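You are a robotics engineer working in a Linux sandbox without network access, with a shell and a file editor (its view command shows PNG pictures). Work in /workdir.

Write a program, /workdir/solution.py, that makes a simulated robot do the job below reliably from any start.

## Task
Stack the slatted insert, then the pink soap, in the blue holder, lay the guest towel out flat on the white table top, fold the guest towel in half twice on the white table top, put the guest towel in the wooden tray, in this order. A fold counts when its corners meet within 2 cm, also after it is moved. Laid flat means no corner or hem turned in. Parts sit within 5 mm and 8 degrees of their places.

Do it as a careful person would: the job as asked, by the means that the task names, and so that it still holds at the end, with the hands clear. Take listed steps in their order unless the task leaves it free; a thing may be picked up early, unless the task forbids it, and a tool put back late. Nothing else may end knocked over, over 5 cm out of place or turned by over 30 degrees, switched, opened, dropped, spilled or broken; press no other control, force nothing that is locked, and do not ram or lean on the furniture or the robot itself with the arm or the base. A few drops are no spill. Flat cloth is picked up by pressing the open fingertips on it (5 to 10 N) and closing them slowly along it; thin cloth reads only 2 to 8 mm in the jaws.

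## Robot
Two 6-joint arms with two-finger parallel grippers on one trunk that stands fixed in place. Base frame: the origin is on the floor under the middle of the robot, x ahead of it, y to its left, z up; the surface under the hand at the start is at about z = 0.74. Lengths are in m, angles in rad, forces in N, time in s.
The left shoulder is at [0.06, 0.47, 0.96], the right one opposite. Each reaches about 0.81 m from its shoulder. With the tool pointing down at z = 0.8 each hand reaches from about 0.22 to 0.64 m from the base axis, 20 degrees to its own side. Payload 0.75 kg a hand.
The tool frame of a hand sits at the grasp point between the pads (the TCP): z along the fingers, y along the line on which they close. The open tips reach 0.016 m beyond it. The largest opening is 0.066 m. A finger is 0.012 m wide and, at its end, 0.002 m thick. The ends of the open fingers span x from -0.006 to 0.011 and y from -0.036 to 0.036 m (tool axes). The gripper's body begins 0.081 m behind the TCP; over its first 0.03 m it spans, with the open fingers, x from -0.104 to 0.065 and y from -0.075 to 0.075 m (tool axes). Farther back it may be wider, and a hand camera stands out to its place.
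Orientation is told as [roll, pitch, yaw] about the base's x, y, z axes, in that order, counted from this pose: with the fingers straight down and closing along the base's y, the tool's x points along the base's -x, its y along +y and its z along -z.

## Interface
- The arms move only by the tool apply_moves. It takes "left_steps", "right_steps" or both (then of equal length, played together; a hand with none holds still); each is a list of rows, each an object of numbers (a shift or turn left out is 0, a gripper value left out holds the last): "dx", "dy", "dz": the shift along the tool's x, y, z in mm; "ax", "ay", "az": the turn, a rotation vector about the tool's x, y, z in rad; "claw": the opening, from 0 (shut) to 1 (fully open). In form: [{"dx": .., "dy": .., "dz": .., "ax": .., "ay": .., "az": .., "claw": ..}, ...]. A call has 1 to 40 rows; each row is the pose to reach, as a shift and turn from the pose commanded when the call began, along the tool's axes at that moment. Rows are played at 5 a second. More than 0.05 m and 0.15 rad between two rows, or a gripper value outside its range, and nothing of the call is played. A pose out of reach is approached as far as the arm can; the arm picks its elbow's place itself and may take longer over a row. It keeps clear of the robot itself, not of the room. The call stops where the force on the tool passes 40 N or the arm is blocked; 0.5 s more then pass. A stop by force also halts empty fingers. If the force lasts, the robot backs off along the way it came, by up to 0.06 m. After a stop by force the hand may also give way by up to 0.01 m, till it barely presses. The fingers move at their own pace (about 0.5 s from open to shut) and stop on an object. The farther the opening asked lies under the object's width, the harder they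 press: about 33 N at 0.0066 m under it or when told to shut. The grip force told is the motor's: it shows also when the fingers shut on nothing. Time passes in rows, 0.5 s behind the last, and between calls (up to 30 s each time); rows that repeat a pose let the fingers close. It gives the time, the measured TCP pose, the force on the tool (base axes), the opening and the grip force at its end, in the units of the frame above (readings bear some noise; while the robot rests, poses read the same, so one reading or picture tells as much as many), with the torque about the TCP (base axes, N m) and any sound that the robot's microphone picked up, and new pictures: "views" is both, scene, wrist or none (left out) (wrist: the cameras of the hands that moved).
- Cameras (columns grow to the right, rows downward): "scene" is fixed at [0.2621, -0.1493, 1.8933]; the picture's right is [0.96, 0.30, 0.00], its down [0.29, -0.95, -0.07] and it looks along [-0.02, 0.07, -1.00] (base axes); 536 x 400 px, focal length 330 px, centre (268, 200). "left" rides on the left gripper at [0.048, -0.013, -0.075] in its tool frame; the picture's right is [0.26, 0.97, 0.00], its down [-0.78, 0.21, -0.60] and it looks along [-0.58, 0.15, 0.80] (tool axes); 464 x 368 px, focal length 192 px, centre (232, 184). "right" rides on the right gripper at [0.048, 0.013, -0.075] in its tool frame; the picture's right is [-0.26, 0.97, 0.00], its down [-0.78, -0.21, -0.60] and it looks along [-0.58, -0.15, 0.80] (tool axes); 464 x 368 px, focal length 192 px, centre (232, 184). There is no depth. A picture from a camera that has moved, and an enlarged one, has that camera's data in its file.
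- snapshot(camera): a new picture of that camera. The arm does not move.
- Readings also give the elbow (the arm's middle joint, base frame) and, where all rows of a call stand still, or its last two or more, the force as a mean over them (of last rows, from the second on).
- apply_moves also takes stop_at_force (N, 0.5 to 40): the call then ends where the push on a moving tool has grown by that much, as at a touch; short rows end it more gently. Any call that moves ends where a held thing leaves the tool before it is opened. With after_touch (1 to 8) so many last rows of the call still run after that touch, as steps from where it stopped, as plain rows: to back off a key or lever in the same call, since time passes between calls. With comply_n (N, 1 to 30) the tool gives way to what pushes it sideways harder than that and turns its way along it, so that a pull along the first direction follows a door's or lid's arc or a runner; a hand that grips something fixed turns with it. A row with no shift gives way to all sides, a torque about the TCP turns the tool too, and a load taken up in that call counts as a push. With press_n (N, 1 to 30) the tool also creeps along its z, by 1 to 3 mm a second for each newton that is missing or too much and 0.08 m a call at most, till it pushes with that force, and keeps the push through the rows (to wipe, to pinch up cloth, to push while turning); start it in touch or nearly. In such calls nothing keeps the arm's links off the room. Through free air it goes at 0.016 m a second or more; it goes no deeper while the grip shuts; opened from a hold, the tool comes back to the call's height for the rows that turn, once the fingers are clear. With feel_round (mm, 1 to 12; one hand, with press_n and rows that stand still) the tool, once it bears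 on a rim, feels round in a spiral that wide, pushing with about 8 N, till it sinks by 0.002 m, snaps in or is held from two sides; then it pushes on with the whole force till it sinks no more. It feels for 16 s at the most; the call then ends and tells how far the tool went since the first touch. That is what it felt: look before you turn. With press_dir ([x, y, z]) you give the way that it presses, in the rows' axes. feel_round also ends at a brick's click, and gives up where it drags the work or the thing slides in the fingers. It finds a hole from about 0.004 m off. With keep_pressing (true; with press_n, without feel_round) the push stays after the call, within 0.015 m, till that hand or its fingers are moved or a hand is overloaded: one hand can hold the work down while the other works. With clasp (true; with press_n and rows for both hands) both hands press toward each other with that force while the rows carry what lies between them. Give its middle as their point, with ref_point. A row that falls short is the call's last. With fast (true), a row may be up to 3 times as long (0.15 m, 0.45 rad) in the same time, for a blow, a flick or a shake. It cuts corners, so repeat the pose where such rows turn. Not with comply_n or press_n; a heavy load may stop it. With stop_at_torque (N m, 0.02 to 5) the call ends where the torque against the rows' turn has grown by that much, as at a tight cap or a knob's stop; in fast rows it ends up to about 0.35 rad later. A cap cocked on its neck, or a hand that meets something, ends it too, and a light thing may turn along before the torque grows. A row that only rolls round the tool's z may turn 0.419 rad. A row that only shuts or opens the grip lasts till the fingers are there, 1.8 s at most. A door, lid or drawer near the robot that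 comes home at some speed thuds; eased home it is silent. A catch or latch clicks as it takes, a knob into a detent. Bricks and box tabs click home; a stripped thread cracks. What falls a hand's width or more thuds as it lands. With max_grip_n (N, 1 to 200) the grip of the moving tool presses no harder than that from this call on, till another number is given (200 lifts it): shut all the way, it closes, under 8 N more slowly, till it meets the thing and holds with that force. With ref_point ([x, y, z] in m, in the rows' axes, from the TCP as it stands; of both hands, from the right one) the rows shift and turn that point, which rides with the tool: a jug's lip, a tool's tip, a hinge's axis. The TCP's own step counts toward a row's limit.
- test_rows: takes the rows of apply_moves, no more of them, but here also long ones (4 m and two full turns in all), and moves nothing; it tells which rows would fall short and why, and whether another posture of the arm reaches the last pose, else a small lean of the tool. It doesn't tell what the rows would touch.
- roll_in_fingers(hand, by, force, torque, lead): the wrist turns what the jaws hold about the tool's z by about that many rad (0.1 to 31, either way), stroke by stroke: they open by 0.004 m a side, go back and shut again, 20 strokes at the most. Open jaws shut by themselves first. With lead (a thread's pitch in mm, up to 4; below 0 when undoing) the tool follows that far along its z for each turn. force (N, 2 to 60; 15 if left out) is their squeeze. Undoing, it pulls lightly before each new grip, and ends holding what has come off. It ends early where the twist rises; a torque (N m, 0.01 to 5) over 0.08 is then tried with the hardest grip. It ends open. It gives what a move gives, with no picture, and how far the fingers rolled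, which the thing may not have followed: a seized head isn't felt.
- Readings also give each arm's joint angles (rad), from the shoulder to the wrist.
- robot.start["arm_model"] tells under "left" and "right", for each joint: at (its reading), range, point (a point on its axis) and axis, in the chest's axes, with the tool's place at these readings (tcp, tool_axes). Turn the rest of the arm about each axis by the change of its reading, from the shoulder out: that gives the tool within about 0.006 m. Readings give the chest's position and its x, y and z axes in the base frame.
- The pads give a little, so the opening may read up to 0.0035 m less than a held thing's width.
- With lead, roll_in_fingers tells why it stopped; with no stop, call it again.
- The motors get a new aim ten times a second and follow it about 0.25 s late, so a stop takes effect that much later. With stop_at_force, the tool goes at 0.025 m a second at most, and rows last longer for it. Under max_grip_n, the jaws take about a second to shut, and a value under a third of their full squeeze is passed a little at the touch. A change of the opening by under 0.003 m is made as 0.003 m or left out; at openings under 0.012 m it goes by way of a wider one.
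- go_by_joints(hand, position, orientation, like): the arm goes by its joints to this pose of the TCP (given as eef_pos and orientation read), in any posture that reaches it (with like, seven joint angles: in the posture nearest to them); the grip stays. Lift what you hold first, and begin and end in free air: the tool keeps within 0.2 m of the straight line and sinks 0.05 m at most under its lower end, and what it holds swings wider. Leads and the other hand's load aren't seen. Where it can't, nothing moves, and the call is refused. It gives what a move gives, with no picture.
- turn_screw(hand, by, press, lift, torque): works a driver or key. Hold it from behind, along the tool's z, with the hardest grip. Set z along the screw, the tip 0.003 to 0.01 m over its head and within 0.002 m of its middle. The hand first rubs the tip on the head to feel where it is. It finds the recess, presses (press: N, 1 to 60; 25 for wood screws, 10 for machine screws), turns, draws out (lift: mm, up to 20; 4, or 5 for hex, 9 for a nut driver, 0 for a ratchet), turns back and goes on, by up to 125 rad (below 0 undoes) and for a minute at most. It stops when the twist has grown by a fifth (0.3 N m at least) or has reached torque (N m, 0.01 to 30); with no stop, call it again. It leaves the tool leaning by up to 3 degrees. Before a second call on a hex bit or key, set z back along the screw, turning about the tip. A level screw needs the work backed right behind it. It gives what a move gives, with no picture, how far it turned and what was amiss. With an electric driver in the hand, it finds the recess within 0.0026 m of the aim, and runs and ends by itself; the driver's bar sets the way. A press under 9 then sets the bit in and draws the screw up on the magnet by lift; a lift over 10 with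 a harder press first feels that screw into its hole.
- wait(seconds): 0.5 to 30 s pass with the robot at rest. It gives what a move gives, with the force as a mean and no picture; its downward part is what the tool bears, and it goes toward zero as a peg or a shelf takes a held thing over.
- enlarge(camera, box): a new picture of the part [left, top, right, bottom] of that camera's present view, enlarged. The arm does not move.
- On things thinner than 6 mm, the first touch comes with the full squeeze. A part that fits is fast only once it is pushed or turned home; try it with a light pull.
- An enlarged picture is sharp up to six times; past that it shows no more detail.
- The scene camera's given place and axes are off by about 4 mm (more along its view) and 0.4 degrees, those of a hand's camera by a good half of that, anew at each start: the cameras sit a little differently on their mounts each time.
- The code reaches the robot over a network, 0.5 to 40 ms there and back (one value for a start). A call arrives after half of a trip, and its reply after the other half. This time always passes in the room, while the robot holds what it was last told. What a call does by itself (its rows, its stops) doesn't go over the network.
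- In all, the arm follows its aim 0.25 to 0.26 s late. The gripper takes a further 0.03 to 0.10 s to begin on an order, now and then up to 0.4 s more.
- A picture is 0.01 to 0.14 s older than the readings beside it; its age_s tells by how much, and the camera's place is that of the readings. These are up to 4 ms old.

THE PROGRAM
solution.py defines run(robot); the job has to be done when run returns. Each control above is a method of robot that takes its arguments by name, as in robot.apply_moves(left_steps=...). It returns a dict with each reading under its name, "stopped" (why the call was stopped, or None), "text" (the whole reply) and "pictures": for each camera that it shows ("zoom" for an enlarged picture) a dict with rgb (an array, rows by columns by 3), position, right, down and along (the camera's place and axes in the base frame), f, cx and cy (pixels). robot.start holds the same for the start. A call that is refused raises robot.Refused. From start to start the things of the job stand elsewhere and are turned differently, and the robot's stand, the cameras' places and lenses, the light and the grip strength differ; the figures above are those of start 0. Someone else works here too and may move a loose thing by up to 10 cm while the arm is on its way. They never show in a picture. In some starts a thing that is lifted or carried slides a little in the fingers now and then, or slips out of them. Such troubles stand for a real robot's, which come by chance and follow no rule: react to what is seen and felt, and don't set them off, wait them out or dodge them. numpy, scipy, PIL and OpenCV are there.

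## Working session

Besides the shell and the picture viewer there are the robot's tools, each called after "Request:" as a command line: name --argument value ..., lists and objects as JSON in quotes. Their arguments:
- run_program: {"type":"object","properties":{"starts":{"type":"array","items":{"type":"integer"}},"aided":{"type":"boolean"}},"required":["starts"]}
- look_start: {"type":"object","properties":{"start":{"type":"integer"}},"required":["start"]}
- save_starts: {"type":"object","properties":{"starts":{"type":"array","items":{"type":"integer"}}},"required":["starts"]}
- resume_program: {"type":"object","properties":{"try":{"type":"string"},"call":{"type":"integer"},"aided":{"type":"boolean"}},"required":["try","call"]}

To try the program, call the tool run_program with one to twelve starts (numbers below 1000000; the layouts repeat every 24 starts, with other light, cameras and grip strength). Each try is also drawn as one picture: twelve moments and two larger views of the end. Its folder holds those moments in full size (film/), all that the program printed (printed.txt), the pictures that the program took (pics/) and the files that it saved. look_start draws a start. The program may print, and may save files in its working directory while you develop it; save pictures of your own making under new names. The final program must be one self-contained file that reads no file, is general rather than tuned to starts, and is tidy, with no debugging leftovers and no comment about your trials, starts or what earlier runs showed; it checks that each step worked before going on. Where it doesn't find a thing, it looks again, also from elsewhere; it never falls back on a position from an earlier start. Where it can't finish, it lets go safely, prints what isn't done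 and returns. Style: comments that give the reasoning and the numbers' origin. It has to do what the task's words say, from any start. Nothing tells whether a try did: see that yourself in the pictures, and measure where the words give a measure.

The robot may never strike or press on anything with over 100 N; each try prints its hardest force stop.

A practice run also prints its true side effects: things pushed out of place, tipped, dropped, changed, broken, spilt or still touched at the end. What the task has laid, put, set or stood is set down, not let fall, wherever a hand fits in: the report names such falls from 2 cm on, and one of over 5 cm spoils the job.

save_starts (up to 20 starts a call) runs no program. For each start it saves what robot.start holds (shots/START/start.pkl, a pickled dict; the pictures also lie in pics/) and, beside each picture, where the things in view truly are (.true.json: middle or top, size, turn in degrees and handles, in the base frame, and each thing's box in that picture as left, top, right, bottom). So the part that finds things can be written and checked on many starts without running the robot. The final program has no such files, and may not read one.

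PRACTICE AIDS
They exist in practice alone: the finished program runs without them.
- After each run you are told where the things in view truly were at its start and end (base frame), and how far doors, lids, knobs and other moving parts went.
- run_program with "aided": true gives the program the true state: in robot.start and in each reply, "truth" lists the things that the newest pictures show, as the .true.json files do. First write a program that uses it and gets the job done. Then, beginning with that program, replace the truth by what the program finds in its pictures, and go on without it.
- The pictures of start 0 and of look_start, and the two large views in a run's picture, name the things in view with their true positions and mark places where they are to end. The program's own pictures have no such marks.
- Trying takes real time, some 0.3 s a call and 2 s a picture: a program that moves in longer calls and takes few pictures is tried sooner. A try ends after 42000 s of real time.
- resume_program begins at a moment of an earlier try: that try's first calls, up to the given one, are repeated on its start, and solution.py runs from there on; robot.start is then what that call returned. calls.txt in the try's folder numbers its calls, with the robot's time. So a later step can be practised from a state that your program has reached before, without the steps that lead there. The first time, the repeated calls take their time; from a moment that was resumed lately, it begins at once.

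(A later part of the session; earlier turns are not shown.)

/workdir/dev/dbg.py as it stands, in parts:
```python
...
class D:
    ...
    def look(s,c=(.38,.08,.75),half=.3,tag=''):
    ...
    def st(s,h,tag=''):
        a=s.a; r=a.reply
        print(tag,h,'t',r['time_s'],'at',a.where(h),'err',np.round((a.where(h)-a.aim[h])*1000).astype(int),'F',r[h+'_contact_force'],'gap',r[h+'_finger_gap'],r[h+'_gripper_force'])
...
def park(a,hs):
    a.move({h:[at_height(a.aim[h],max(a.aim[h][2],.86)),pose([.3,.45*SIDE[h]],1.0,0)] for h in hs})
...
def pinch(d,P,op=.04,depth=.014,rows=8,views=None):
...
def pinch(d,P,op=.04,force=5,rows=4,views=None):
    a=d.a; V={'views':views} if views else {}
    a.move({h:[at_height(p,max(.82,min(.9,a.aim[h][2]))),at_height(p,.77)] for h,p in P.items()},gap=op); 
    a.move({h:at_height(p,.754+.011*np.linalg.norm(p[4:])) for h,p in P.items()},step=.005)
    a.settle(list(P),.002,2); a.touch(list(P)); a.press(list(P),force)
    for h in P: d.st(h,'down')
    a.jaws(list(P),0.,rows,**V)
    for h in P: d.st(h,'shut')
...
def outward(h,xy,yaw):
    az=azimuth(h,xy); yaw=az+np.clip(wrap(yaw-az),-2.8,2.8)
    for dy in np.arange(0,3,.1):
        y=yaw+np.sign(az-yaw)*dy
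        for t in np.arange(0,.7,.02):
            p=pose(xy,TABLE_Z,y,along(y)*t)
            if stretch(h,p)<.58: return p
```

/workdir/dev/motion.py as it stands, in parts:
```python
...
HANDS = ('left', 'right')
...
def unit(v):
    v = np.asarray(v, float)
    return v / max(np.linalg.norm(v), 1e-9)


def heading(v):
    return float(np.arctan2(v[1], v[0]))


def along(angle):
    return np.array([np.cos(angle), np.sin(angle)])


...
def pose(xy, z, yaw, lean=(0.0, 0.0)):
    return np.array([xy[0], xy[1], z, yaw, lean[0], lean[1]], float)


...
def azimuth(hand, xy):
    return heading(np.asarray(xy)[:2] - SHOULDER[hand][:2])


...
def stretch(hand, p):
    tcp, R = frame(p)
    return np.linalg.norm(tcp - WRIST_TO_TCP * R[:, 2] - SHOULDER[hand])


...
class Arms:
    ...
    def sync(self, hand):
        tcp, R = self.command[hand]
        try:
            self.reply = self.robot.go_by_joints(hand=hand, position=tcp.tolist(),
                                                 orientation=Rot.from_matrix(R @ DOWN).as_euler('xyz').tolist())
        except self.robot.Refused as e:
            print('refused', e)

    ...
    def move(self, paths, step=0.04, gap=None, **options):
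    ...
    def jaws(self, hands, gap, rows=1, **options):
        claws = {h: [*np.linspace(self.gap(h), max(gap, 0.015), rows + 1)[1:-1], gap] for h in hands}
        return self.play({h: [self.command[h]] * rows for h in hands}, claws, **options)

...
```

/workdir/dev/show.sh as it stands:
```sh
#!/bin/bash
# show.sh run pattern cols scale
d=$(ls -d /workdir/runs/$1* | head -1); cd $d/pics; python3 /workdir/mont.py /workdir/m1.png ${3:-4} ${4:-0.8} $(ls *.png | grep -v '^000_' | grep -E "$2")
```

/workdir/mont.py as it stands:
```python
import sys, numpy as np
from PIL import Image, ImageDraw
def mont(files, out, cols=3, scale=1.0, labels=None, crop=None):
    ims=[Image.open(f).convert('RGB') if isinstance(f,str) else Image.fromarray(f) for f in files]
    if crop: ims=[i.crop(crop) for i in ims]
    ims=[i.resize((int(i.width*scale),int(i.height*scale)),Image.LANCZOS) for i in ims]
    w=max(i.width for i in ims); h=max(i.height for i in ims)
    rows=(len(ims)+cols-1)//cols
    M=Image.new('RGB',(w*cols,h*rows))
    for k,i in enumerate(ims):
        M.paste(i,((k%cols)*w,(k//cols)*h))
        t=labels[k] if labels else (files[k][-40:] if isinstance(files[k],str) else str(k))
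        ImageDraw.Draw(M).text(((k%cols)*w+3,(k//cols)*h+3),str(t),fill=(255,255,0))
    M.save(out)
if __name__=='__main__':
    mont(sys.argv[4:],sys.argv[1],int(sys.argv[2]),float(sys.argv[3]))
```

```bash
cd /workdir && cat >> dev/dbg.py <<'E'

def lofted(h,xy,z,yaw,limit=.58):
    out=along(azimuth(h,xy)); lo,hi=0.,1.5
    if stretch(h,pose(xy,z,yaw))<=limit: return pose(xy,z,yaw)
    for _ in range(14):
        m=(lo+hi)/2
        if stretch(h,pose(xy,z,yaw,out*m))<=limit: hi=m
        else: lo=m
    return pose(xy,z,yaw,out*hi)
def carry(a,W,step=.03,**k):
    """W: hand -> list of (x,y,z,yaw)"""
    W={h:[a.aim[h][:4]]+[np.array(w,float) for w in ws] for h,ws in W.items()}
    P={h:[] for h in W}
    for i in range(1,len(next(iter(W.values())))):
        n=max(1,*[int(np.ceil(max(np.linalg.norm(w[i][:3]-w[i-1][:3])/step,abs(w[i][3]-w[i-1][3])/.1))) for w in W.values()])
        for h,w in W.items(): P[h]+=[lofted(h,q[:2],q[2],q[3]) for q in np.linspace(w[i-1],w[i],n+1)[1:]]
    for h in P:
        extra=a.aim[h][4:]-lofted(h,a.aim[h][:2],a.aim[h][2],a.aim[h][3])[4:]
        n=min(len(P[h]),8)
        for i in range(n): P[h][i][4:]+=extra*(1-(i+1)/n)
    return a.move(P,step=step,**k)
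E
cat > solution.py <<'E'
import sys; sys.path.insert(0,'/workdir/dev')
from dbg import *
def run(robot):
    a=Arms(robot); d=D(a); L,R='left','right'
    for h in HANDS: a.sync(h)
    park(a,HANDS)
    C=d.look(c=(.38,.17,.75),half=.33)
    cen=np.array(d.truth['guest towel']['centre'])
    b=unit((cen-C[3])[:2])
    pinch(d,{L:outward(L,C[3,:2]+b*.014,heading(-b))},force=2)
    y0=a.aim[L][3]
    carry(a,{L:[(*a.aim[L][:2],.85,y0),(.36,.25,1.1,0),(.36,0,1.26,-.9)]}); d.st(L,'up')
    robot.wait(seconds=1); d.look(c=(.38,.17,.75),half=.33)
    carry(a,{L:[(.36,.0,1.2,-.9),(.36,.34,.86,-1.57),(.36,.44,.78,-1.57)]},step=.02)
    C=d.look(c=(.38,.17,.75),half=.33)
    b=unit((a.aim[L][:3]-C[1])[:2])
    pinch(d,{R:outward(R,C[1,:2]+b*.014,heading(b))},force=2)
    carry(a,{L:[(.33,.40,.85,-1.57),(.27,.39,1.02,-1.57)],R:[(.33,-.03,.85,1.57),(.27,-.05,1.02,1.57)]},step=.02,views='wrist')
    d.st(L);d.st(R)
    C=d.look(c=(.38,.17,.75),half=.33)
    carry(a,{L:[(.27,.39,.97,-1.57),(.45,.39,.79,-1.57),(.50,.39,.76,-1.57)],R:[(.27,-.05,.97,1.57),(.45,-.05,.79,1.57),(.50,-.05,.76,1.57)]},step=.02,views='wrist')
    C=d.look(c=(.38,.17,.75),half=.33)
    a.jaws([R],.03,2); park(a,[R])
    C=d.look(c=(.38,.17,.75),half=.33)
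E
```

```text
(no output)
```

Request:
run_program --starts '[3]' --aided true

```text
start 3: the program ran to its end; ended at 70 s after 36 calls; force stops 0; side effects: none; picture: runs/014_start3/film.png
truly, at the start (base frame, m): soap holder middle [0.629, 0.221, 0.748], turned -28.0 degrees; slatted insert middle [0.513, 0.506, 0.748], turned 166.0 degrees; guest soap middle [0.664, 0.379, 0.753], turned 119.0 degrees; guest towel middle [0.306, 0.349, 0.761], its own corners [[0.305, 0.44, 0.743], [0.262, 0.318, 0.743], [0.317, 0.212, 0.743], [0.381, 0.451, 0.743]], 28% lying open; white table top top [0.57, 0.03, 0.74], turned -90.0 degrees; towel tray top [0.564, -0.248, 0.746], turned -107.0 degrees; wooden tray middle [0.564, -0.248, 0.751], turned -107.0 degrees
truly, at the end (base frame, m): soap holder middle [0.629, 0.221, 0.748], turned -28.0 degrees; slatted insert middle [0.513, 0.506, 0.748], turned 166.0 degrees; guest soap middle [0.664, 0.379, 0.753], turned 119.0 degrees; guest towel middle [0.385, 0.01, 0.756], its own corners [[0.424, 0.168, 0.743], [0.431, -0.111, 0.748], [0.561, -0.056, 0.763], [0.292, 0.001, 0.751]], 37% lying open; white table top top [0.57, 0.03, 0.74], turned -90.0 degrees; towel tray top [0.564, -0.248, 0.746], turned -107.0 degrees; wooden tray middle [0.564, -0.248, 0.751], turned -107.0 degrees
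 towel {'top_z': 0.813, 'own_corners': [[0.305, 0.44, 0.743], [0.262, 0.318, 0.743], [0.317, 0.212, 0.743], [0.381, 0.451, 0.743]], 'lies_open': 0.28} [0.129, 0.119, 0.247, 0.077, 0.228, 0.178]
down left t 15.4 at [ 0.373  0.44   0.742  0.942  0.007 -0.002] err [ 0  0  0  5  7 -2] F [-2.7, 2.1, 19.7] gap 0.0392 0.0
shut left t 22.6 at [ 0.374  0.437  0.743  0.944  0.01  -0.002] err [ 1 -3  0  7 10 -2] F [0.2, 1.2, 15.4] gap 0.0067 20.5
up left t 30.0 at [ 0.361 -0.001  1.254 -0.901  0.482 -0.756] err [ 1 -1 -6 -1 -8 13] F [-2.9, 3.3, -5.0] gap 0.003 8.9
 towel {'top_z': 1.262, 'own_corners': [[0.397, -0.087, 1.009], [0.325, 0.029, 0.772], [0.432, -0.123, 0.888], [0.367, -0.01, 1.262]], 'lies_open': 0.16} [0.274, 0.219, 0.396, 0.266, 0.131, 0.493]
 towel {'top_z': 0.783, 'own_corners': [[0.329, 0.2, 0.769], [0.339, 0.103, 0.743], [0.315, 0.071, 0.751], [0.36, 0.428, 0.783]], 'lies_open': 0.34} [0.101, 0.041, 0.361, 0.231, 0.131, 0.328]
down right t 53.7 at [0.341 0.12  0.749 1.52  0.03  0.393] err [ 1  3 -1 11  7 14] F [5.0, 6.5, 5.1] gap 0.04 0.0
shut right t 56.5 at [0.339 0.119 0.75  1.522 0.027 0.384] err [-1  2  0 14  4  5] F [0.0, 0.2, 8.3] gap 0.0081 20.3
   !! stopped in row 10 (left hand): the held thing left the tool; the commanded pose is now the measured one []
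 left t 59.5 at [ 0.329  0.399  0.859 -1.566  0.002  0.004] err [0 0 0 0 0 0] F [1.6, -1.0, -0.1] gap 0.0004 0.0
 right t 59.5 at [ 0.328 -0.033  0.854  1.562 -0.002 -0.007] err [0 0 0 0 0 0] F [-1.2, -2.4, -0.2] gap 0.0067 14.6
 towel {'top_z': 0.876, 'own_corners': [[0.458, 0.261, 0.743], [0.364, -0.081, 0.743], [0.314, -0.07, 0.867], [0.286, 0.115, 0.75]], 'lies_open': 0.34} [0.355, 0.134, 0.221, 0.226, 0.382, 0.211]
 towel {'top_z': 0.79, 'own_corners': [[0.424, 0.168, 0.743], [0.431, -0.111, 0.748], [0.484, -0.082, 0.771], [0.297, 0.001, 0.753]], 'lies_open': 0.35} [0.279, 0.065, 0.205, 0.21, 0.259, 0.175]
 towel {'top_z': 0.791, 'own_corners': [[0.424, 0.168, 0.743], [0.431, -0.111, 0.748], [0.561, -0.056, 0.763], [0.292, 0.001, 0.751]], 'lies_open': 0.37} [0.279, 0.142, 0.275, 0.213, 0.263, 0.179]
```

```bash
cd /workdir && dev/show.sh 014 'zoom' 3 0.9; ls runs/014_start3/pics/*.png | tr '\n' ' '
```

```text
runs/014_start3/pics/000_left.png runs/014_start3/pics/000_right.png runs/014_start3/pics/000_scene.png runs/014_start3/pics/005_zoom.png runs/014_start3/pics/020_zoom.png runs/014_start3/pics/024_zoom.png runs/014_start3/pics/037_left.png runs/014_start3/pics/037_right.png runs/014_start3/pics/039_zoom.png runs/014_start3/pics/040_left.png runs/014_start3/pics/040_right.png runs/014_start3/pics/042_zoom.png runs/014_start3/pics/046_zoom.png 
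```

View /workdir/m1.png

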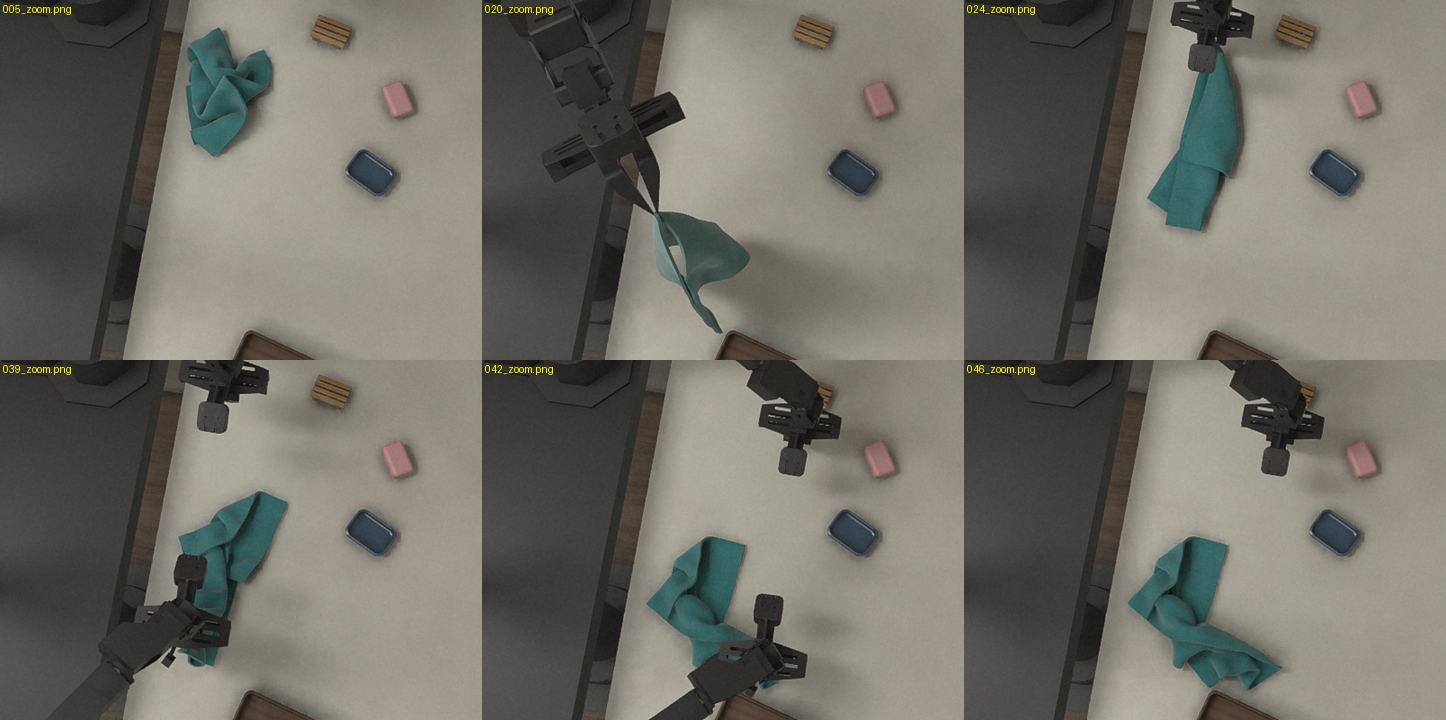

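```bash
cd /workdir
sed -n 14,22p runs/014_start3/calls.txt | cut -c1-150
cat > solution.py <<'E'
import sys; sys.path.insert(0,'/workdir/dev')
from dbg import *
def run(robot):
    a=Arms(robot); d=D(a); L,R='left','right'
    for h in HANDS: a.sync(h)
    a.jaws([L],0.,1,max_grip_n=20); d.st(L)
    for k,(yaw,step,sl) in enumerate([(-.9,.02,2),(-.9,.03,1.5),(.6,.02,2),(.6,.03,1.5),(-2.4,.02,2),(-2.4,.03,1.5)]):
        carry(a,{L:[(.36,.15,1.2,yaw),(.36,-.05,1.27,yaw)]}); robot.wait(seconds=1.5)
        d.look(c=(.38,.17,.75),half=.33,tag='hang')
        carry(a,{L:[(.36,-.05+.15*sl,1.12,yaw),(.36,.48,1.12-(.53-.15*sl),yaw)]},step=step)
        d.look(c=(.38,.17,.75),half=.33,tag='lay'); d.st(L)
E
```

```text
14 30.0 s apply_moves
15 31.6 s wait
16 31.6 s enlarge
17 40.1 s apply_moves
18 41.0 s apply_moves
19 41.0 s enlarge
20 46.5 s apply_moves
21 47.7 s apply_moves
22 48.4 s apply_moves
```

Request:
resume_program --try "014_start3" --call 19 --aided true

```text
start 3: the program ran to its end; ended at 139 s after 35 calls; force stops 0; side effects: guest towel is still touched; picture: runs/015_start3/film.png
truly, at the start (base frame, m): soap holder middle [0.629, 0.221, 0.748], turned -28.0 degrees; slatted insert middle [0.513, 0.506, 0.748], turned 166.0 degrees; guest soap middle [0.664, 0.379, 0.753], turned 119.0 degrees; guest towel middle [0.306, 0.349, 0.761], its own corners [[0.305, 0.44, 0.743], [0.262, 0.318, 0.743], [0.317, 0.212, 0.743], [0.381, 0.451, 0.743]], 28% lying open; white table top top [0.57, 0.03, 0.74], turned -90.0 degrees; towel tray top [0.564, -0.248, 0.746], turned -107.0 degrees; wooden tray middle [0.564, -0.248, 0.751], turned -107.0 degrees
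truly, at the end (base frame, m): soap holder middle [0.629, 0.221, 0.748], turned -28.0 degrees; slatted insert middle [0.513, 0.506, 0.748], turned 166.0 degrees; guest soap middle [0.664, 0.379, 0.753], turned 119.0 degrees; guest towel middle [0.338, 0.265, 0.754], its own corners [[0.437, 0.344, 0.745], [0.331, 0.065, 0.746], [0.407, 0.128, 0.743], [0.353, 0.475, 0.822]], 51% lying open; white table top top [0.57, 0.03, 0.74], turned -90.0 degrees; towel tray top [0.564, -0.248, 0.746], turned -107.0 degrees; wooden tray middle [0.564, -0.248, 0.751], turned -107.0 degrees
 0.782], [0.507, -0.032, 0.906], [0.365, -0.059, 1.272]], 'lies_open': 0.14} [0.271, 0.208, 0.394, 0.268, 0.13, 0.491]
lay towel {'top_z': 0.818, 'own_corners': [[0.384, 0.386, 0.744], [0.279, 0.05, 0.744], [0.462, 0.156, 0.743], [0.361, 0.471, 0.818]], 'lies_open': 0.51} [0.352, 0.211, 0.339, 0.115, 0.243, 0.435]
 left t 74.3 at [ 0.355  0.48   0.815 -0.906 -0.003  0.001] err [-5  0  0 -6 -3  1] F [0.7, -1.0, 1.9] gap 0.0026 20.1
hang towel {'top_z': 1.262, 'own_corners': [[0.368, 0.023, 1.033], [0.393, -0.086, 0.78], [0.382, 0.068, 0.892], [0.37, -0.046, 1.262]], 'lies_open': 0.15} [0.277, 0.191, 0.387, 0.239, 0.149, 0.484]
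lay towel {'top_z': 0.896, 'own_corners': [[0.339, 0.431, 0.743], [0.376, 0.098, 0.743], [0.406, 0.331, 0.743], [0.37, 0.489, 0.896]], 'lies_open': 0.38} [0.335, 0.235, 0.223, 0.167, 0.12, 0.42]
 left t 90.0 at [ 0.36   0.481  0.888  0.597 -0.004  0.001] err [ 0  1 -2 -3 -4  1] F [-0.4, -0.3, 1.4] gap 0.0022 18.5
hang towel {'top_z': 1.264, 'own_corners': [[0.364, 0.019, 1.016], [0.388, -0.09, 0.785], [0.328, 0.06, 0.897], [0.367, -0.04, 1.264]], 'lies_open': 0.17} [0.257, 0.197, 0.382, 0.255, 0.131, 0.482]
lay towel {'top_z': 0.824, 'own_corners': [[0.299, 0.358, 0.743], [0.491, 0.058, 0.743], [0.37, 0.285, 0.743], [0.367, 0.487, 0.824]], 'lies_open': 0.51} [0.356, 0.257, 0.218, 0.167, 0.102, 0.454]
 left t 105.4 at [ 0.359  0.481  0.814  0.595 -0.006 -0.   ] err [-1  1 -1 -5 -6  0] F [0.5, 0.0, 1.1] gap 0.0019 18.3
hang towel {'top_z': 1.267, 'own_corners': [[0.369, -0.123, 1.013], [0.305, -0.034, 0.782], [0.409, -0.006, 0.897], [0.347, -0.057, 1.267]], 'lies_open': 0.14} [0.256, 0.158, 0.379, 0.263, 0.17, 0.487]
lay towel {'top_z': 0.895, 'own_corners': [[0.434, 0.457, 0.743], [0.317, 0.083, 0.749], [0.387, 0.205, 0.744], [0.354, 0.476, 0.895]], 'lies_open': 0.49} [0.392, 0.141, 0.312, 0.173, 0.256, 0.421]
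 left t 124.3 at [ 0.36   0.479  0.887 -2.4    0.001  0.001] err [ 0 -1 -3  0  1  1] F [-0.7, 0.1, 1.7] gap 0.0019 17.6
hang towel {'top_z': 1.263, 'own_corners': [[0.366, -0.123, 1.011], [0.304, -0.045, 0.779], [0.41, -0.035, 0.89], [0.351, -0.054, 1.263]], 'lies_open': 0.15} [0.252, 0.154, 0.378, 0.262, 0.156, 0.486]
lay towel {'top_z': 0.822, 'own_corners': [[0.437, 0.344, 0.745], [0.331, 0.065, 0.746], [0.407, 0.128, 0.743], [0.353, 0.475, 0.822]], 'lies_open': 0.51} [0.298, 0.099, 0.36, 0.174, 0.218, 0.418]
 left t 139.4 at [ 0.359  0.48   0.814 -2.407 -0.001 -0.001] err [-1  0 -1 -7 -1 -1] F [1.1, 0.0, 1.1] gap 0.0019 17.4
```

```bash
cd /workdir && dev/show.sh 015 'zoom' 4 0.7
```

```text
(no output)
```

View /workdir/m1.png

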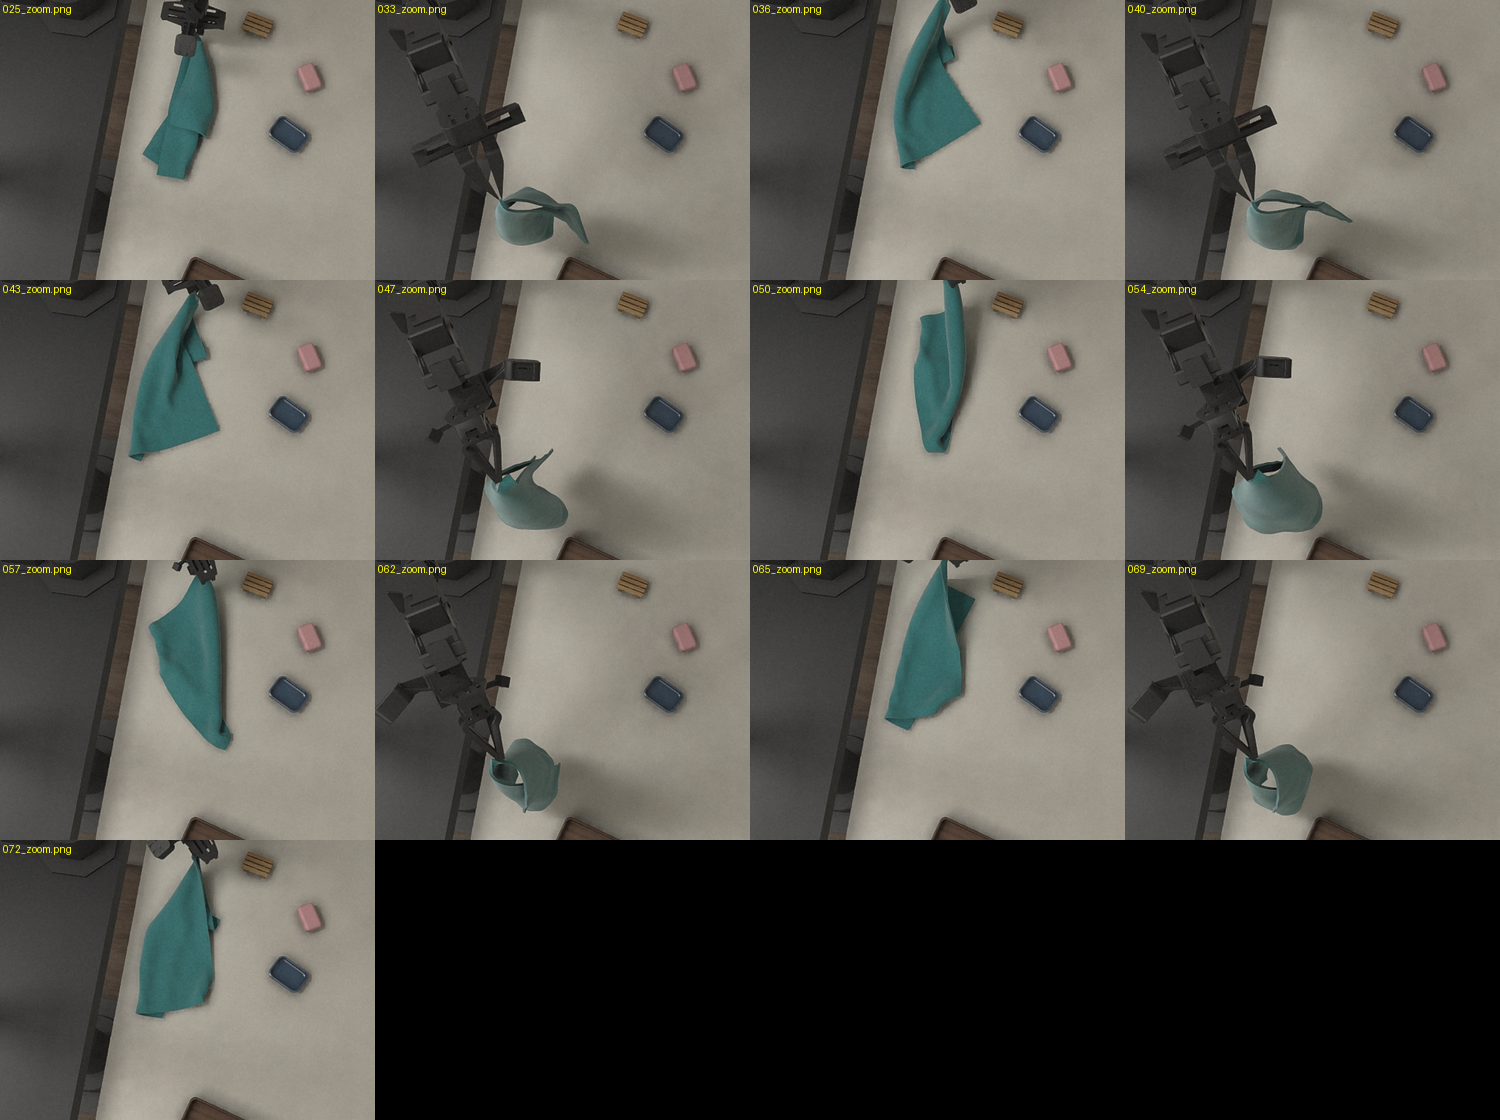

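```bash
cd /workdir
cat > solution.py <<'E'
import sys; sys.path.insert(0,'/workdir/dev')
from dbg import *
def run(robot):
    a=Arms(robot); d=D(a); L,R='left','right'
    for h in HANDS: a.sync(h)
    a.jaws([L],0.,1,max_grip_n=20)
    for yaw in (-3.1,-3.7,-2.5):
        carry(a,{L:[(.38,-.1,1.27,yaw)]}); robot.wait(seconds=1.5)
        d.look(c=(.38,.17,.75),half=.33,tag='hang')
        carry(a,{L:[(.38,.12,1.12,yaw),(.38,.38,.83,yaw)]})
        C=d.look(c=(.38,.17,.75),half=.33,tag='lay')
        carry(a,{L:[(.38,.15,1.2,yaw)]})
E
```

```text
(no output)
```

Request:
resume_program --try "014_start3" --call 14 --aided true

```text
start 3: the program ran to its end; ended at 89 s after 23 calls; force stops 0; side effects: guest towel is still touched; picture: runs/016_start3/film.png
truly, at the start (base frame, m): soap holder middle [0.629, 0.221, 0.748], turned -28.0 degrees; slatted insert middle [0.513, 0.506, 0.748], turned 166.0 degrees; guest soap middle [0.664, 0.379, 0.753], turned 119.0 degrees; guest towel middle [0.306, 0.349, 0.761], its own corners [[0.305, 0.44, 0.743], [0.262, 0.318, 0.743], [0.317, 0.212, 0.743], [0.381, 0.451, 0.743]], 28% lying open; white table top top [0.57, 0.03, 0.74], turned -90.0 degrees; towel tray top [0.564, -0.248, 0.746], turned -107.0 degrees; wooden tray middle [0.564, -0.248, 0.751], turned -107.0 degrees
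truly, at the end (base frame, m): soap holder middle [0.629, 0.221, 0.748], turned -28.0 degrees; slatted insert middle [0.513, 0.506, 0.748], turned 166.0 degrees; guest soap middle [0.664, 0.379, 0.753], turned 119.0 degrees; guest towel middle [0.378, 0.145, 0.944], its own corners [[0.394, 0.073, 0.956], [0.29, 0.163, 0.743], [0.447, 0.168, 0.825], [0.375, 0.153, 1.206]], 16% lying open; white table top top [0.57, 0.03, 0.74], turned -90.0 degrees; towel tray top [0.564, -0.248, 0.746], turned -107.0 degrees; wooden tray middle [0.564, -0.248, 0.751], turned -107.0 degrees
hang towel {'top_z': 1.267, 'own_corners': [[0.33, -0.088, 1.029], [0.445, -0.112, 0.796], [0.291, -0.103, 0.902], [0.368, -0.108, 1.26]], 'lies_open': 0.17} [0.261, 0.187, 0.366, 0.235, 0.134, 0.47]
lay towel {'top_z': 0.835, 'own_corners': [[0.38, 0.268, 0.743], [0.462, -0.042, 0.743], [0.361, 0.184, 0.743], [0.37, 0.38, 0.835]], 'lies_open': 0.52} [0.321, 0.248, 0.217, 0.145, 0.086, 0.442]
hang towel {'top_z': 1.264, 'own_corners': [[0.389, -0.052, 1.025], [0.428, -0.122, 0.78], [0.354, -0.137, 0.875], [0.372, -0.097, 1.259]], 'lies_open': 0.14} [0.258, 0.121, 0.386, 0.239, 0.176, 0.483]
   !! None ['row 25 (row 25: joint 6 at its end (1 is at the shoulder); short by 0.009 m and 0.0 rad)']
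lay towel {'top_z': 1.001, 'own_corners': [[0.361, 0.287, 0.749], [0.437, -0.031, 0.743], [0.316, 0.115, 0.743], [0.377, 0.236, 1.001]], 'lies_open': 0.31} [0.327, 0.19, 0.291, 0.258, 0.178, 0.376]
hang towel {'top_z': 1.265, 'own_corners': [[0.363, -0.166, 1.014], [0.315, -0.081, 0.782], [0.438, -0.088, 0.895], [0.367, -0.095, 1.265]], 'lies_open': 0.13} [0.252, 0.167, 0.377, 0.261, 0.161, 0.486]
lay towel {'top_z': 0.836, 'own_corners': [[0.479, 0.275, 0.746], [0.275, 0.018, 0.746], [0.401, 0.123, 0.743], [0.373, 0.38, 0.836]], 'lies_open': 0.44} [0.328, 0.164, 0.275, 0.174, 0.171, 0.386]
```

```bash
cd /workdir && dev/show.sh 016 'zoom' 4 0.7; cat runs/016_start3/calls.txt | tail -22 | tr '\n' ';'
```

```text
16 30.8 s go_by_joints;17 31.5 s go_by_joints;18 32.8 s apply_moves;19 41.4 s apply_moves;20 42.7 s apply_moves;21 44.7 s wait;22 44.7 s enlarge;23 51.7 s apply_moves;24 51.7 s enlarge;25 55.6 s apply_moves;26 59.8 s apply_moves;27 61.8 s wait;28 61.8 s enlarge;29 67.3 s apply_moves;30 67.3 s enlarge;31 69.9 s apply_moves;32 75.6 s apply_moves;33 77.6 s wait;34 77.6 s enlarge;35 84.7 s apply_moves;36 84.7 s enlarge;37 88.7 s apply_moves;
```

View /workdir/m1.png

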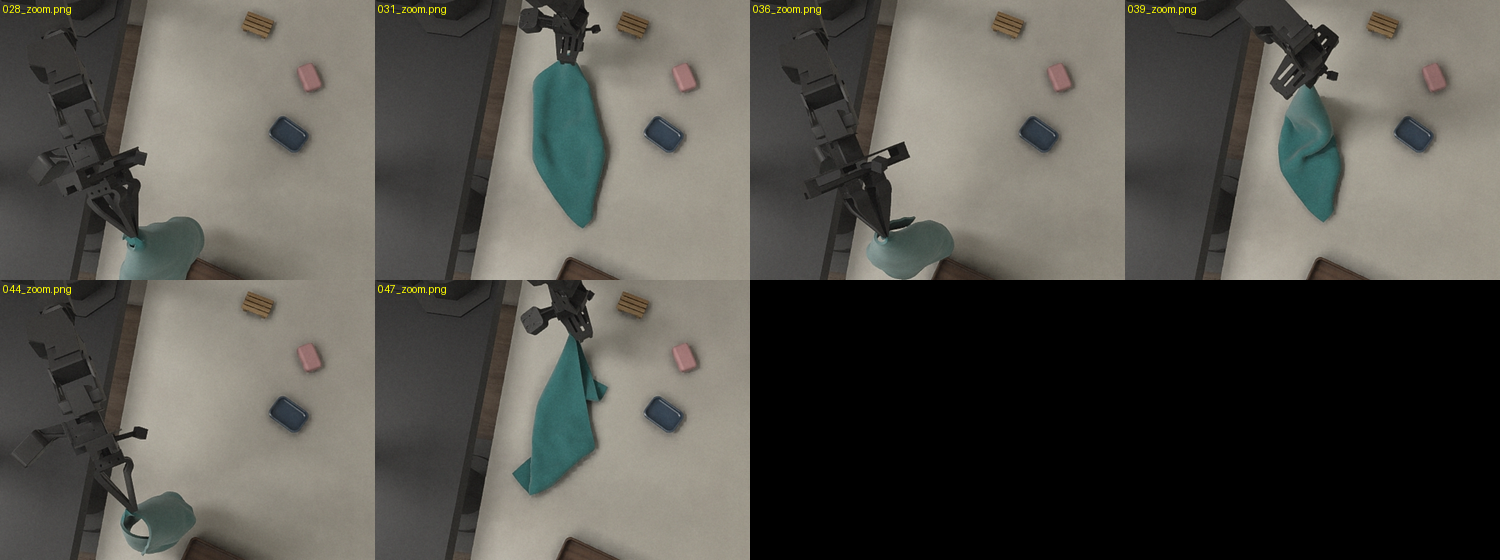

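```bash
cd /workdir && cat > solution.py <<'E'
import sys; sys.path.insert(0,'/workdir/dev')
from dbg import *
def run(robot):
    a=Arms(robot); d=D(a); L,R='left','right'
    for h in HANDS: a.sync(h)
    look=lambda t='':d.look(c=(.38,.17,.75),half=.33,tag=t)
    C=look()
    b=unit((a.aim[L][:3]-C[1])[:2])
    a.jaws([R],.04,1,max_grip_n=20)
    pinch(d,{R:outward(R,C[1,:2]+b*.014,heading(b))},force=0)
    yl=a.aim[L][3]
    carry(a,{L:[(.36,.38,.9,-2.6),(.28,.385,1.03,-1.57)],R:[(.42,-.03,.86,1.57),(.28,-.055,1.03,1.57)]},step=.02)
    d.st(L);d.st(R)
    robot.wait(seconds=1); C=look('air')
    carry(a,{L:[(.28,.385,.99,-1.57),(.40,.385,.90,-1.57),(.53,.385,.77,-1.57)],R:[(.28,-.055,.99,1.57),(.40,-.055,.90,1.57),(.53,-.055,.77,1.57)]},step=.02,views='wrist')
    C=look('laid')
    a.jaws([R],.03,2); park(a,[R])
    C=look()
E
```

```text
(no output)
```

Request:
resume_program --try "016_start3" --call 24 --aided true

```text
start 3: the program ran to its end; ended at 95 s after 22 calls; force stops 0; side effects: guest towel is still touched; picture: runs/017_start3/film.png
truly, at the start (base frame, m): soap holder middle [0.629, 0.221, 0.748], turned -28.0 degrees; slatted insert middle [0.513, 0.506, 0.748], turned 166.0 degrees; guest soap middle [0.664, 0.379, 0.753], turned 119.0 degrees; guest towel middle [0.306, 0.349, 0.761], its own corners [[0.305, 0.44, 0.743], [0.262, 0.318, 0.743], [0.317, 0.212, 0.743], [0.381, 0.451, 0.743]], 28% lying open; white table top top [0.57, 0.03, 0.74], turned -90.0 degrees; towel tray top [0.564, -0.248, 0.746], turned -107.0 degrees; wooden tray middle [0.564, -0.248, 0.751], turned -107.0 degrees
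truly, at the end (base frame, m): soap holder middle [0.629, 0.221, 0.748], turned -28.0 degrees; guest soap middle [0.664, 0.379, 0.753], turned 119.0 degrees; guest towel middle [0.459, 0.164, 0.748], its own corners [[0.326, 0.263, 0.75], [0.534, -0.067, 0.754], [0.322, 0.061, 0.747], [0.529, 0.377, 0.779]], 56% lying open; white table top top [0.57, 0.03, 0.74], turned -90.0 degrees; towel tray top [0.564, -0.248, 0.746], turned -107.0 degrees; wooden tray middle [0.564, -0.248, 0.751], turned -107.0 degrees
 towel {'top_z': 0.835, 'own_corners': [[0.38, 0.268, 0.743], [0.462, -0.042, 0.743], [0.361, 0.184, 0.743], [0.37, 0.38, 0.835]], 'lies_open': 0.52} [0.321, 0.248, 0.217, 0.145, 0.086, 0.442]
down right t 66.3 at [ 0.459 -0.028  0.74   1.77  -0.03   0.137] err [ 0  0  0  6 -3 -1] F [-3.9, -4.5, 5.2] gap 0.0396 0.0
shut right t 73.7 at [ 0.459 -0.029  0.74   1.773 -0.026  0.136] err [ 0  0  0  9  1 -2] F [2.6, 1.4, 8.0] gap 0.0022 20.6
 left t 78.0 at [ 0.281  0.385  1.032 -1.571  0.009 -0.003] err [ 1  0  2 -1  9 -3] F [-0.2, 0.7, -2.3] gap 0.0019 17.7
 right t 78.0 at [ 0.281 -0.053  1.029  1.567 -0.002 -0.003] err [ 1  2 -1 -3 -2 -3] F [0.0, 0.1, -2.8] gap 0.0022 19.9
air towel {'top_z': 1.043, 'own_corners': [[0.293, 0.26, 0.818], [0.279, -0.065, 1.032], [0.241, 0.07, 0.82], [0.283, 0.382, 1.039]], 'lies_open': 0.25} [0.389, 0.254, 0.383, 0.253, 0.197, 0.447]
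laid towel {'top_z': 0.786, 'own_corners': [[0.326, 0.263, 0.75], [0.531, -0.067, 0.772], [0.322, 0.06, 0.747], [0.529, 0.377, 0.779]], 'lies_open': 0.55} [0.389, 0.246, 0.38, 0.235, 0.203, 0.444]
 towel {'top_z': 0.779, 'own_corners': [[0.326, 0.263, 0.75], [0.534, -0.067, 0.754], [0.322, 0.061, 0.747], [0.529, 0.377, 0.779]], 'lies_open': 0.56} [0.39, 0.248, 0.379, 0.235, 0.202, 0.445]
```

```bash
cd /workdir && dev/show.sh 017 'zoom|left|right' 4 0.7; cat runs/017_start3/calls.txt | tail -8 | tr '\n' ';'
```

```text
39 78.0 s apply_moves;40 79.6 s wait;41 79.6 s enlarge;42 84.5 s apply_moves;43 84.5 s enlarge;44 90.5 s apply_moves;45 95.0 s apply_moves;46 95.0 s enlarge;
```

View /workdir/m1.png

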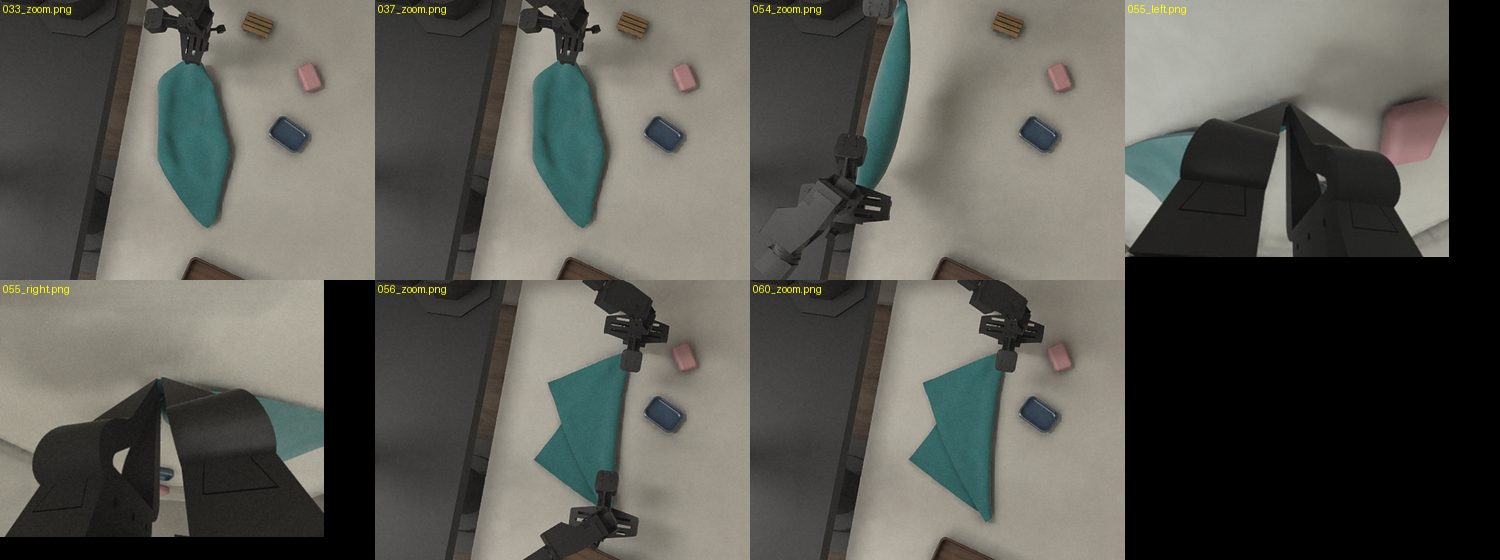

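```bash
cd /workdir
cat > solution.py <<'E'
import sys; sys.path.insert(0,'/workdir/dev')
from dbg import *
def run(robot):
    a=Arms(robot); d=D(a); L,R='left','right'
    for h in HANDS: a.sync(h)
    look=lambda t='':d.look(c=(.38,.17,.75),half=.33,tag=t)
    C=look()
    b=unit(unit((C[3]-C[2])[:2])+unit((C[1]-C[2])[:2]))
    a.jaws([R],.04,1,max_grip_n=20)
    pinch(d,{R:outward(R,C[2,:2]+b*.014,heading(b))},force=0,rows=2)
    carry(a,{L:[(.50,.36,.95,-.785),(.54,.32,1.06,-.785)],R:[(.40,.02,.95,.785),(.54,-.05,1.06,.785)]},step=.02)
    d.st(L);d.st(R)
    robot.wait(seconds=1); C=look('air')
    carry(a,{L:[(.54,.32,1.03,-.785),(.46,.32,.97,-.785),(.28,.32,.775,-.785),(.255,.32,.752,-.785)],R:[(.54,-.05,1.03,.785),(.46,-.05,.97,.785),(.28,-.05,.775,.785),(.255,-.05,.752,.785)]},step=.02,views='wrist')
    a.jaws(HANDS,.03,1); park(a,HANDS)
    C=look('laid')
E
```

```text
(no output)
```

Request:
resume_program --try "017_start3" --call 46 --aided true

```text
start 3: the program ran to its end; ended at 129 s after 21 calls; force stops 0; side effects: none; picture: runs/018_start3/film.png
truly, at the start (base frame, m): soap holder middle [0.629, 0.221, 0.748], turned -28.0 degrees; slatted insert middle [0.513, 0.506, 0.748], turned 166.0 degrees; guest soap middle [0.664, 0.379, 0.753], turned 119.0 degrees; guest towel middle [0.306, 0.349, 0.761], its own corners [[0.305, 0.44, 0.743], [0.262, 0.318, 0.743], [0.317, 0.212, 0.743], [0.381, 0.451, 0.743]], 28% lying open; white table top top [0.57, 0.03, 0.74], turned -90.0 degrees; towel tray top [0.564, -0.248, 0.746], turned -107.0 degrees; wooden tray middle [0.564, -0.248, 0.751], turned -107.0 degrees
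truly, at the end (base frame, m): soap holder middle [0.629, 0.221, 0.748], turned -28.0 degrees; slatted insert middle [0.513, 0.506, 0.748], turned 166.0 degrees; guest soap middle [0.664, 0.379, 0.753], turned 119.0 degrees; guest towel middle [0.335, 0.099, 0.752], its own corners [[0.245, 0.151, 0.752], [0.504, -0.069, 0.76], [0.24, -0.058, 0.751], [0.254, 0.319, 0.762]], 52% lying open; white table top top [0.57, 0.03, 0.74], turned -90.0 degrees; towel tray top [0.564, -0.248, 0.746], turned -107.0 degrees; wooden tray middle [0.564, -0.248, 0.751], turned -107.0 degrees
 towel {'top_z': 0.779, 'own_corners': [[0.326, 0.263, 0.75], [0.534, -0.067, 0.754], [0.322, 0.061, 0.747], [0.53, 0.377, 0.779]], 'lies_open': 0.56} [0.39, 0.248, 0.38, 0.235, 0.202, 0.445]
down right t 109.2 at [0.335 0.065 0.742 0.218 0.158 0.037] err [ 0  1  0 -5  2  2] F [-2.8, -6.6, 3.9] gap 0.0403 0.3
shut right t 111.8 at [0.335 0.067 0.742 0.22  0.164 0.042] err [-1  3  1 -2  8  6] F [1.3, 1.3, 3.3] gap 0.0026 20.3
 left t 116.8 at [ 0.54   0.315  1.06  -0.791  0.083 -0.031] err [ 0 -5  0 -6 12 -9] F [6.7, -1.7, 0.7] gap 0.0019 17.8
 right t 116.8 at [ 0.54  -0.048  1.056  0.79   0.469  0.413] err [ 0  2 -4  5 -4 -1] F [1.8, 2.0, -0.5] gap 0.0026 19.8
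air towel {'top_z': 1.07, 'own_corners': [[0.492, 0.114, 0.96], [0.584, -0.094, 0.837], [0.532, -0.06, 1.058], [0.546, 0.309, 1.07]], 'lies_open': 0.21} [0.259, 0.23, 0.369, 0.23, 0.204, 0.467]
laid towel {'top_z': 0.782, 'own_corners': [[0.245, 0.151, 0.752], [0.504, -0.069, 0.76], [0.24, -0.058, 0.751], [0.254, 0.319, 0.762]], 'lies_open': 0.52} [0.34, 0.264, 0.377, 0.169, 0.209, 0.462]
```

```bash
cd /workdir && dev/show.sh 018 'zoom|left|right' 3 0.9; cat runs/018_start3/calls.txt | tail -8 | tr '\n' ';'
```

```text
60 111.8 s apply_moves;61 116.8 s apply_moves;62 118.3 s wait;63 118.3 s enlarge;64 123.6 s apply_moves;65 124.5 s apply_moves;66 128.9 s apply_moves;67 128.9 s enlarge;
```

View /workdir/m1.png

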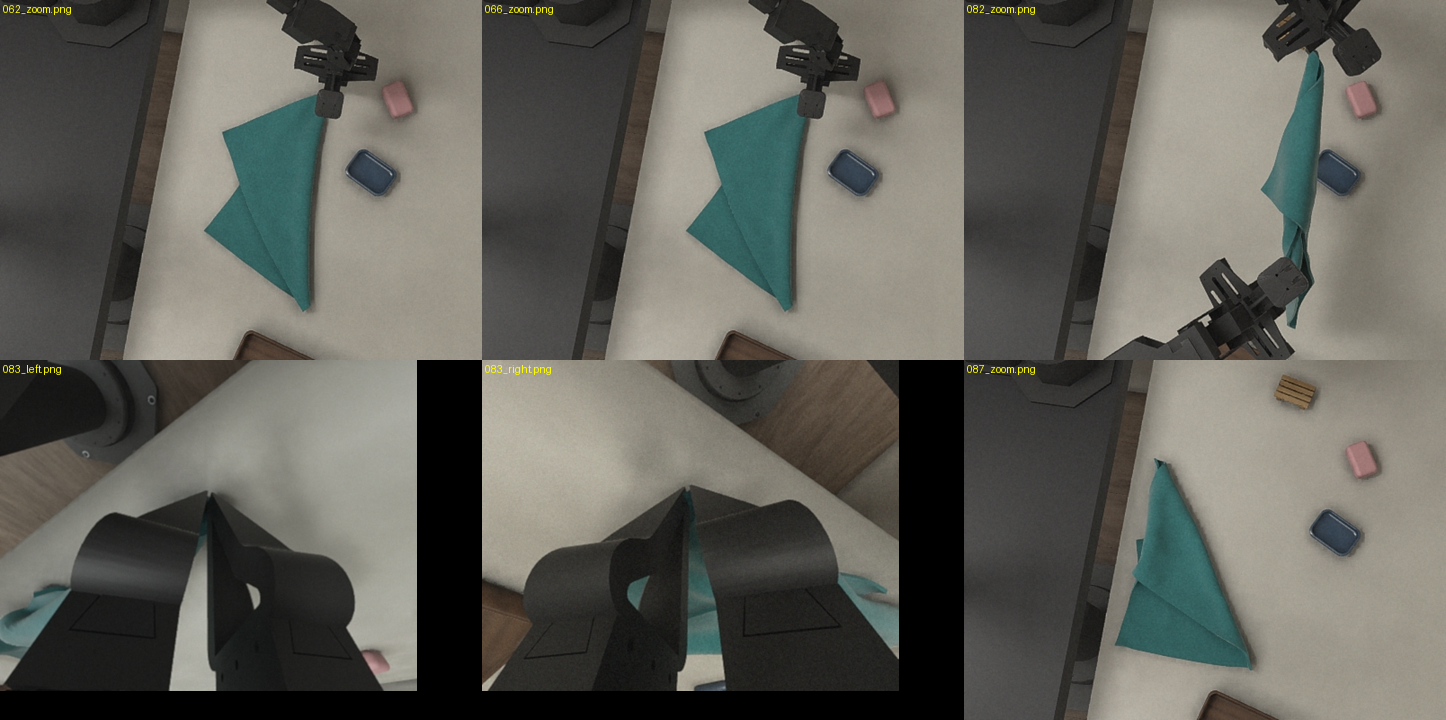

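```bash
cd /workdir
cat > solution.py <<'E'
import sys; sys.path.insert(0,'/workdir/dev')
from dbg import *
def run(robot):
    a=Arms(robot); d=D(a); L,R='left','right'
    for h in HANDS: a.sync(h)
    look=lambda t='':d.look(c=(.38,.17,.75),half=.33,tag=t)
    C=d.look(c=(.43,.16,.75),half=.13)
    b=unit(unit((C[3]-C[0])[:2])+unit((C[1]-C[0])[:2]))
    a.jaws([L],.04,1,max_grip_n=20)
    carry(a,{L:[(.53,.385,.83,-1.57)]})
    pinch(d,{L:outward(L,C[0,:2]+b*.014,heading(b))},force=0,rows=2)
    carry(a,{L:[(.42,.30,.95,-.785),(.54,.32,1.06,-.785)],R:[(.52,-.05,.95,.785),(.54,-.05,1.06,.785)]},step=.02)
    d.st(L);d.st(R)
    robot.wait(seconds=1); C=look('air')
    carry(a,{L:[(.54,.32,1.03,-.785),(.46,.32,.97,-.785),(.28,.32,.775,-.785),(.255,.32,.752,-.785)],R:[(.54,-.05,1.03,.785),(.46,-.05,.97,.785),(.28,-.05,.775,.785),(.255,-.05,.752,.785)]},step=.02)
    a.jaws(HANDS,.03,1); park(a,HANDS)
    C=look('laid')
E
```

```text
(no output)
```

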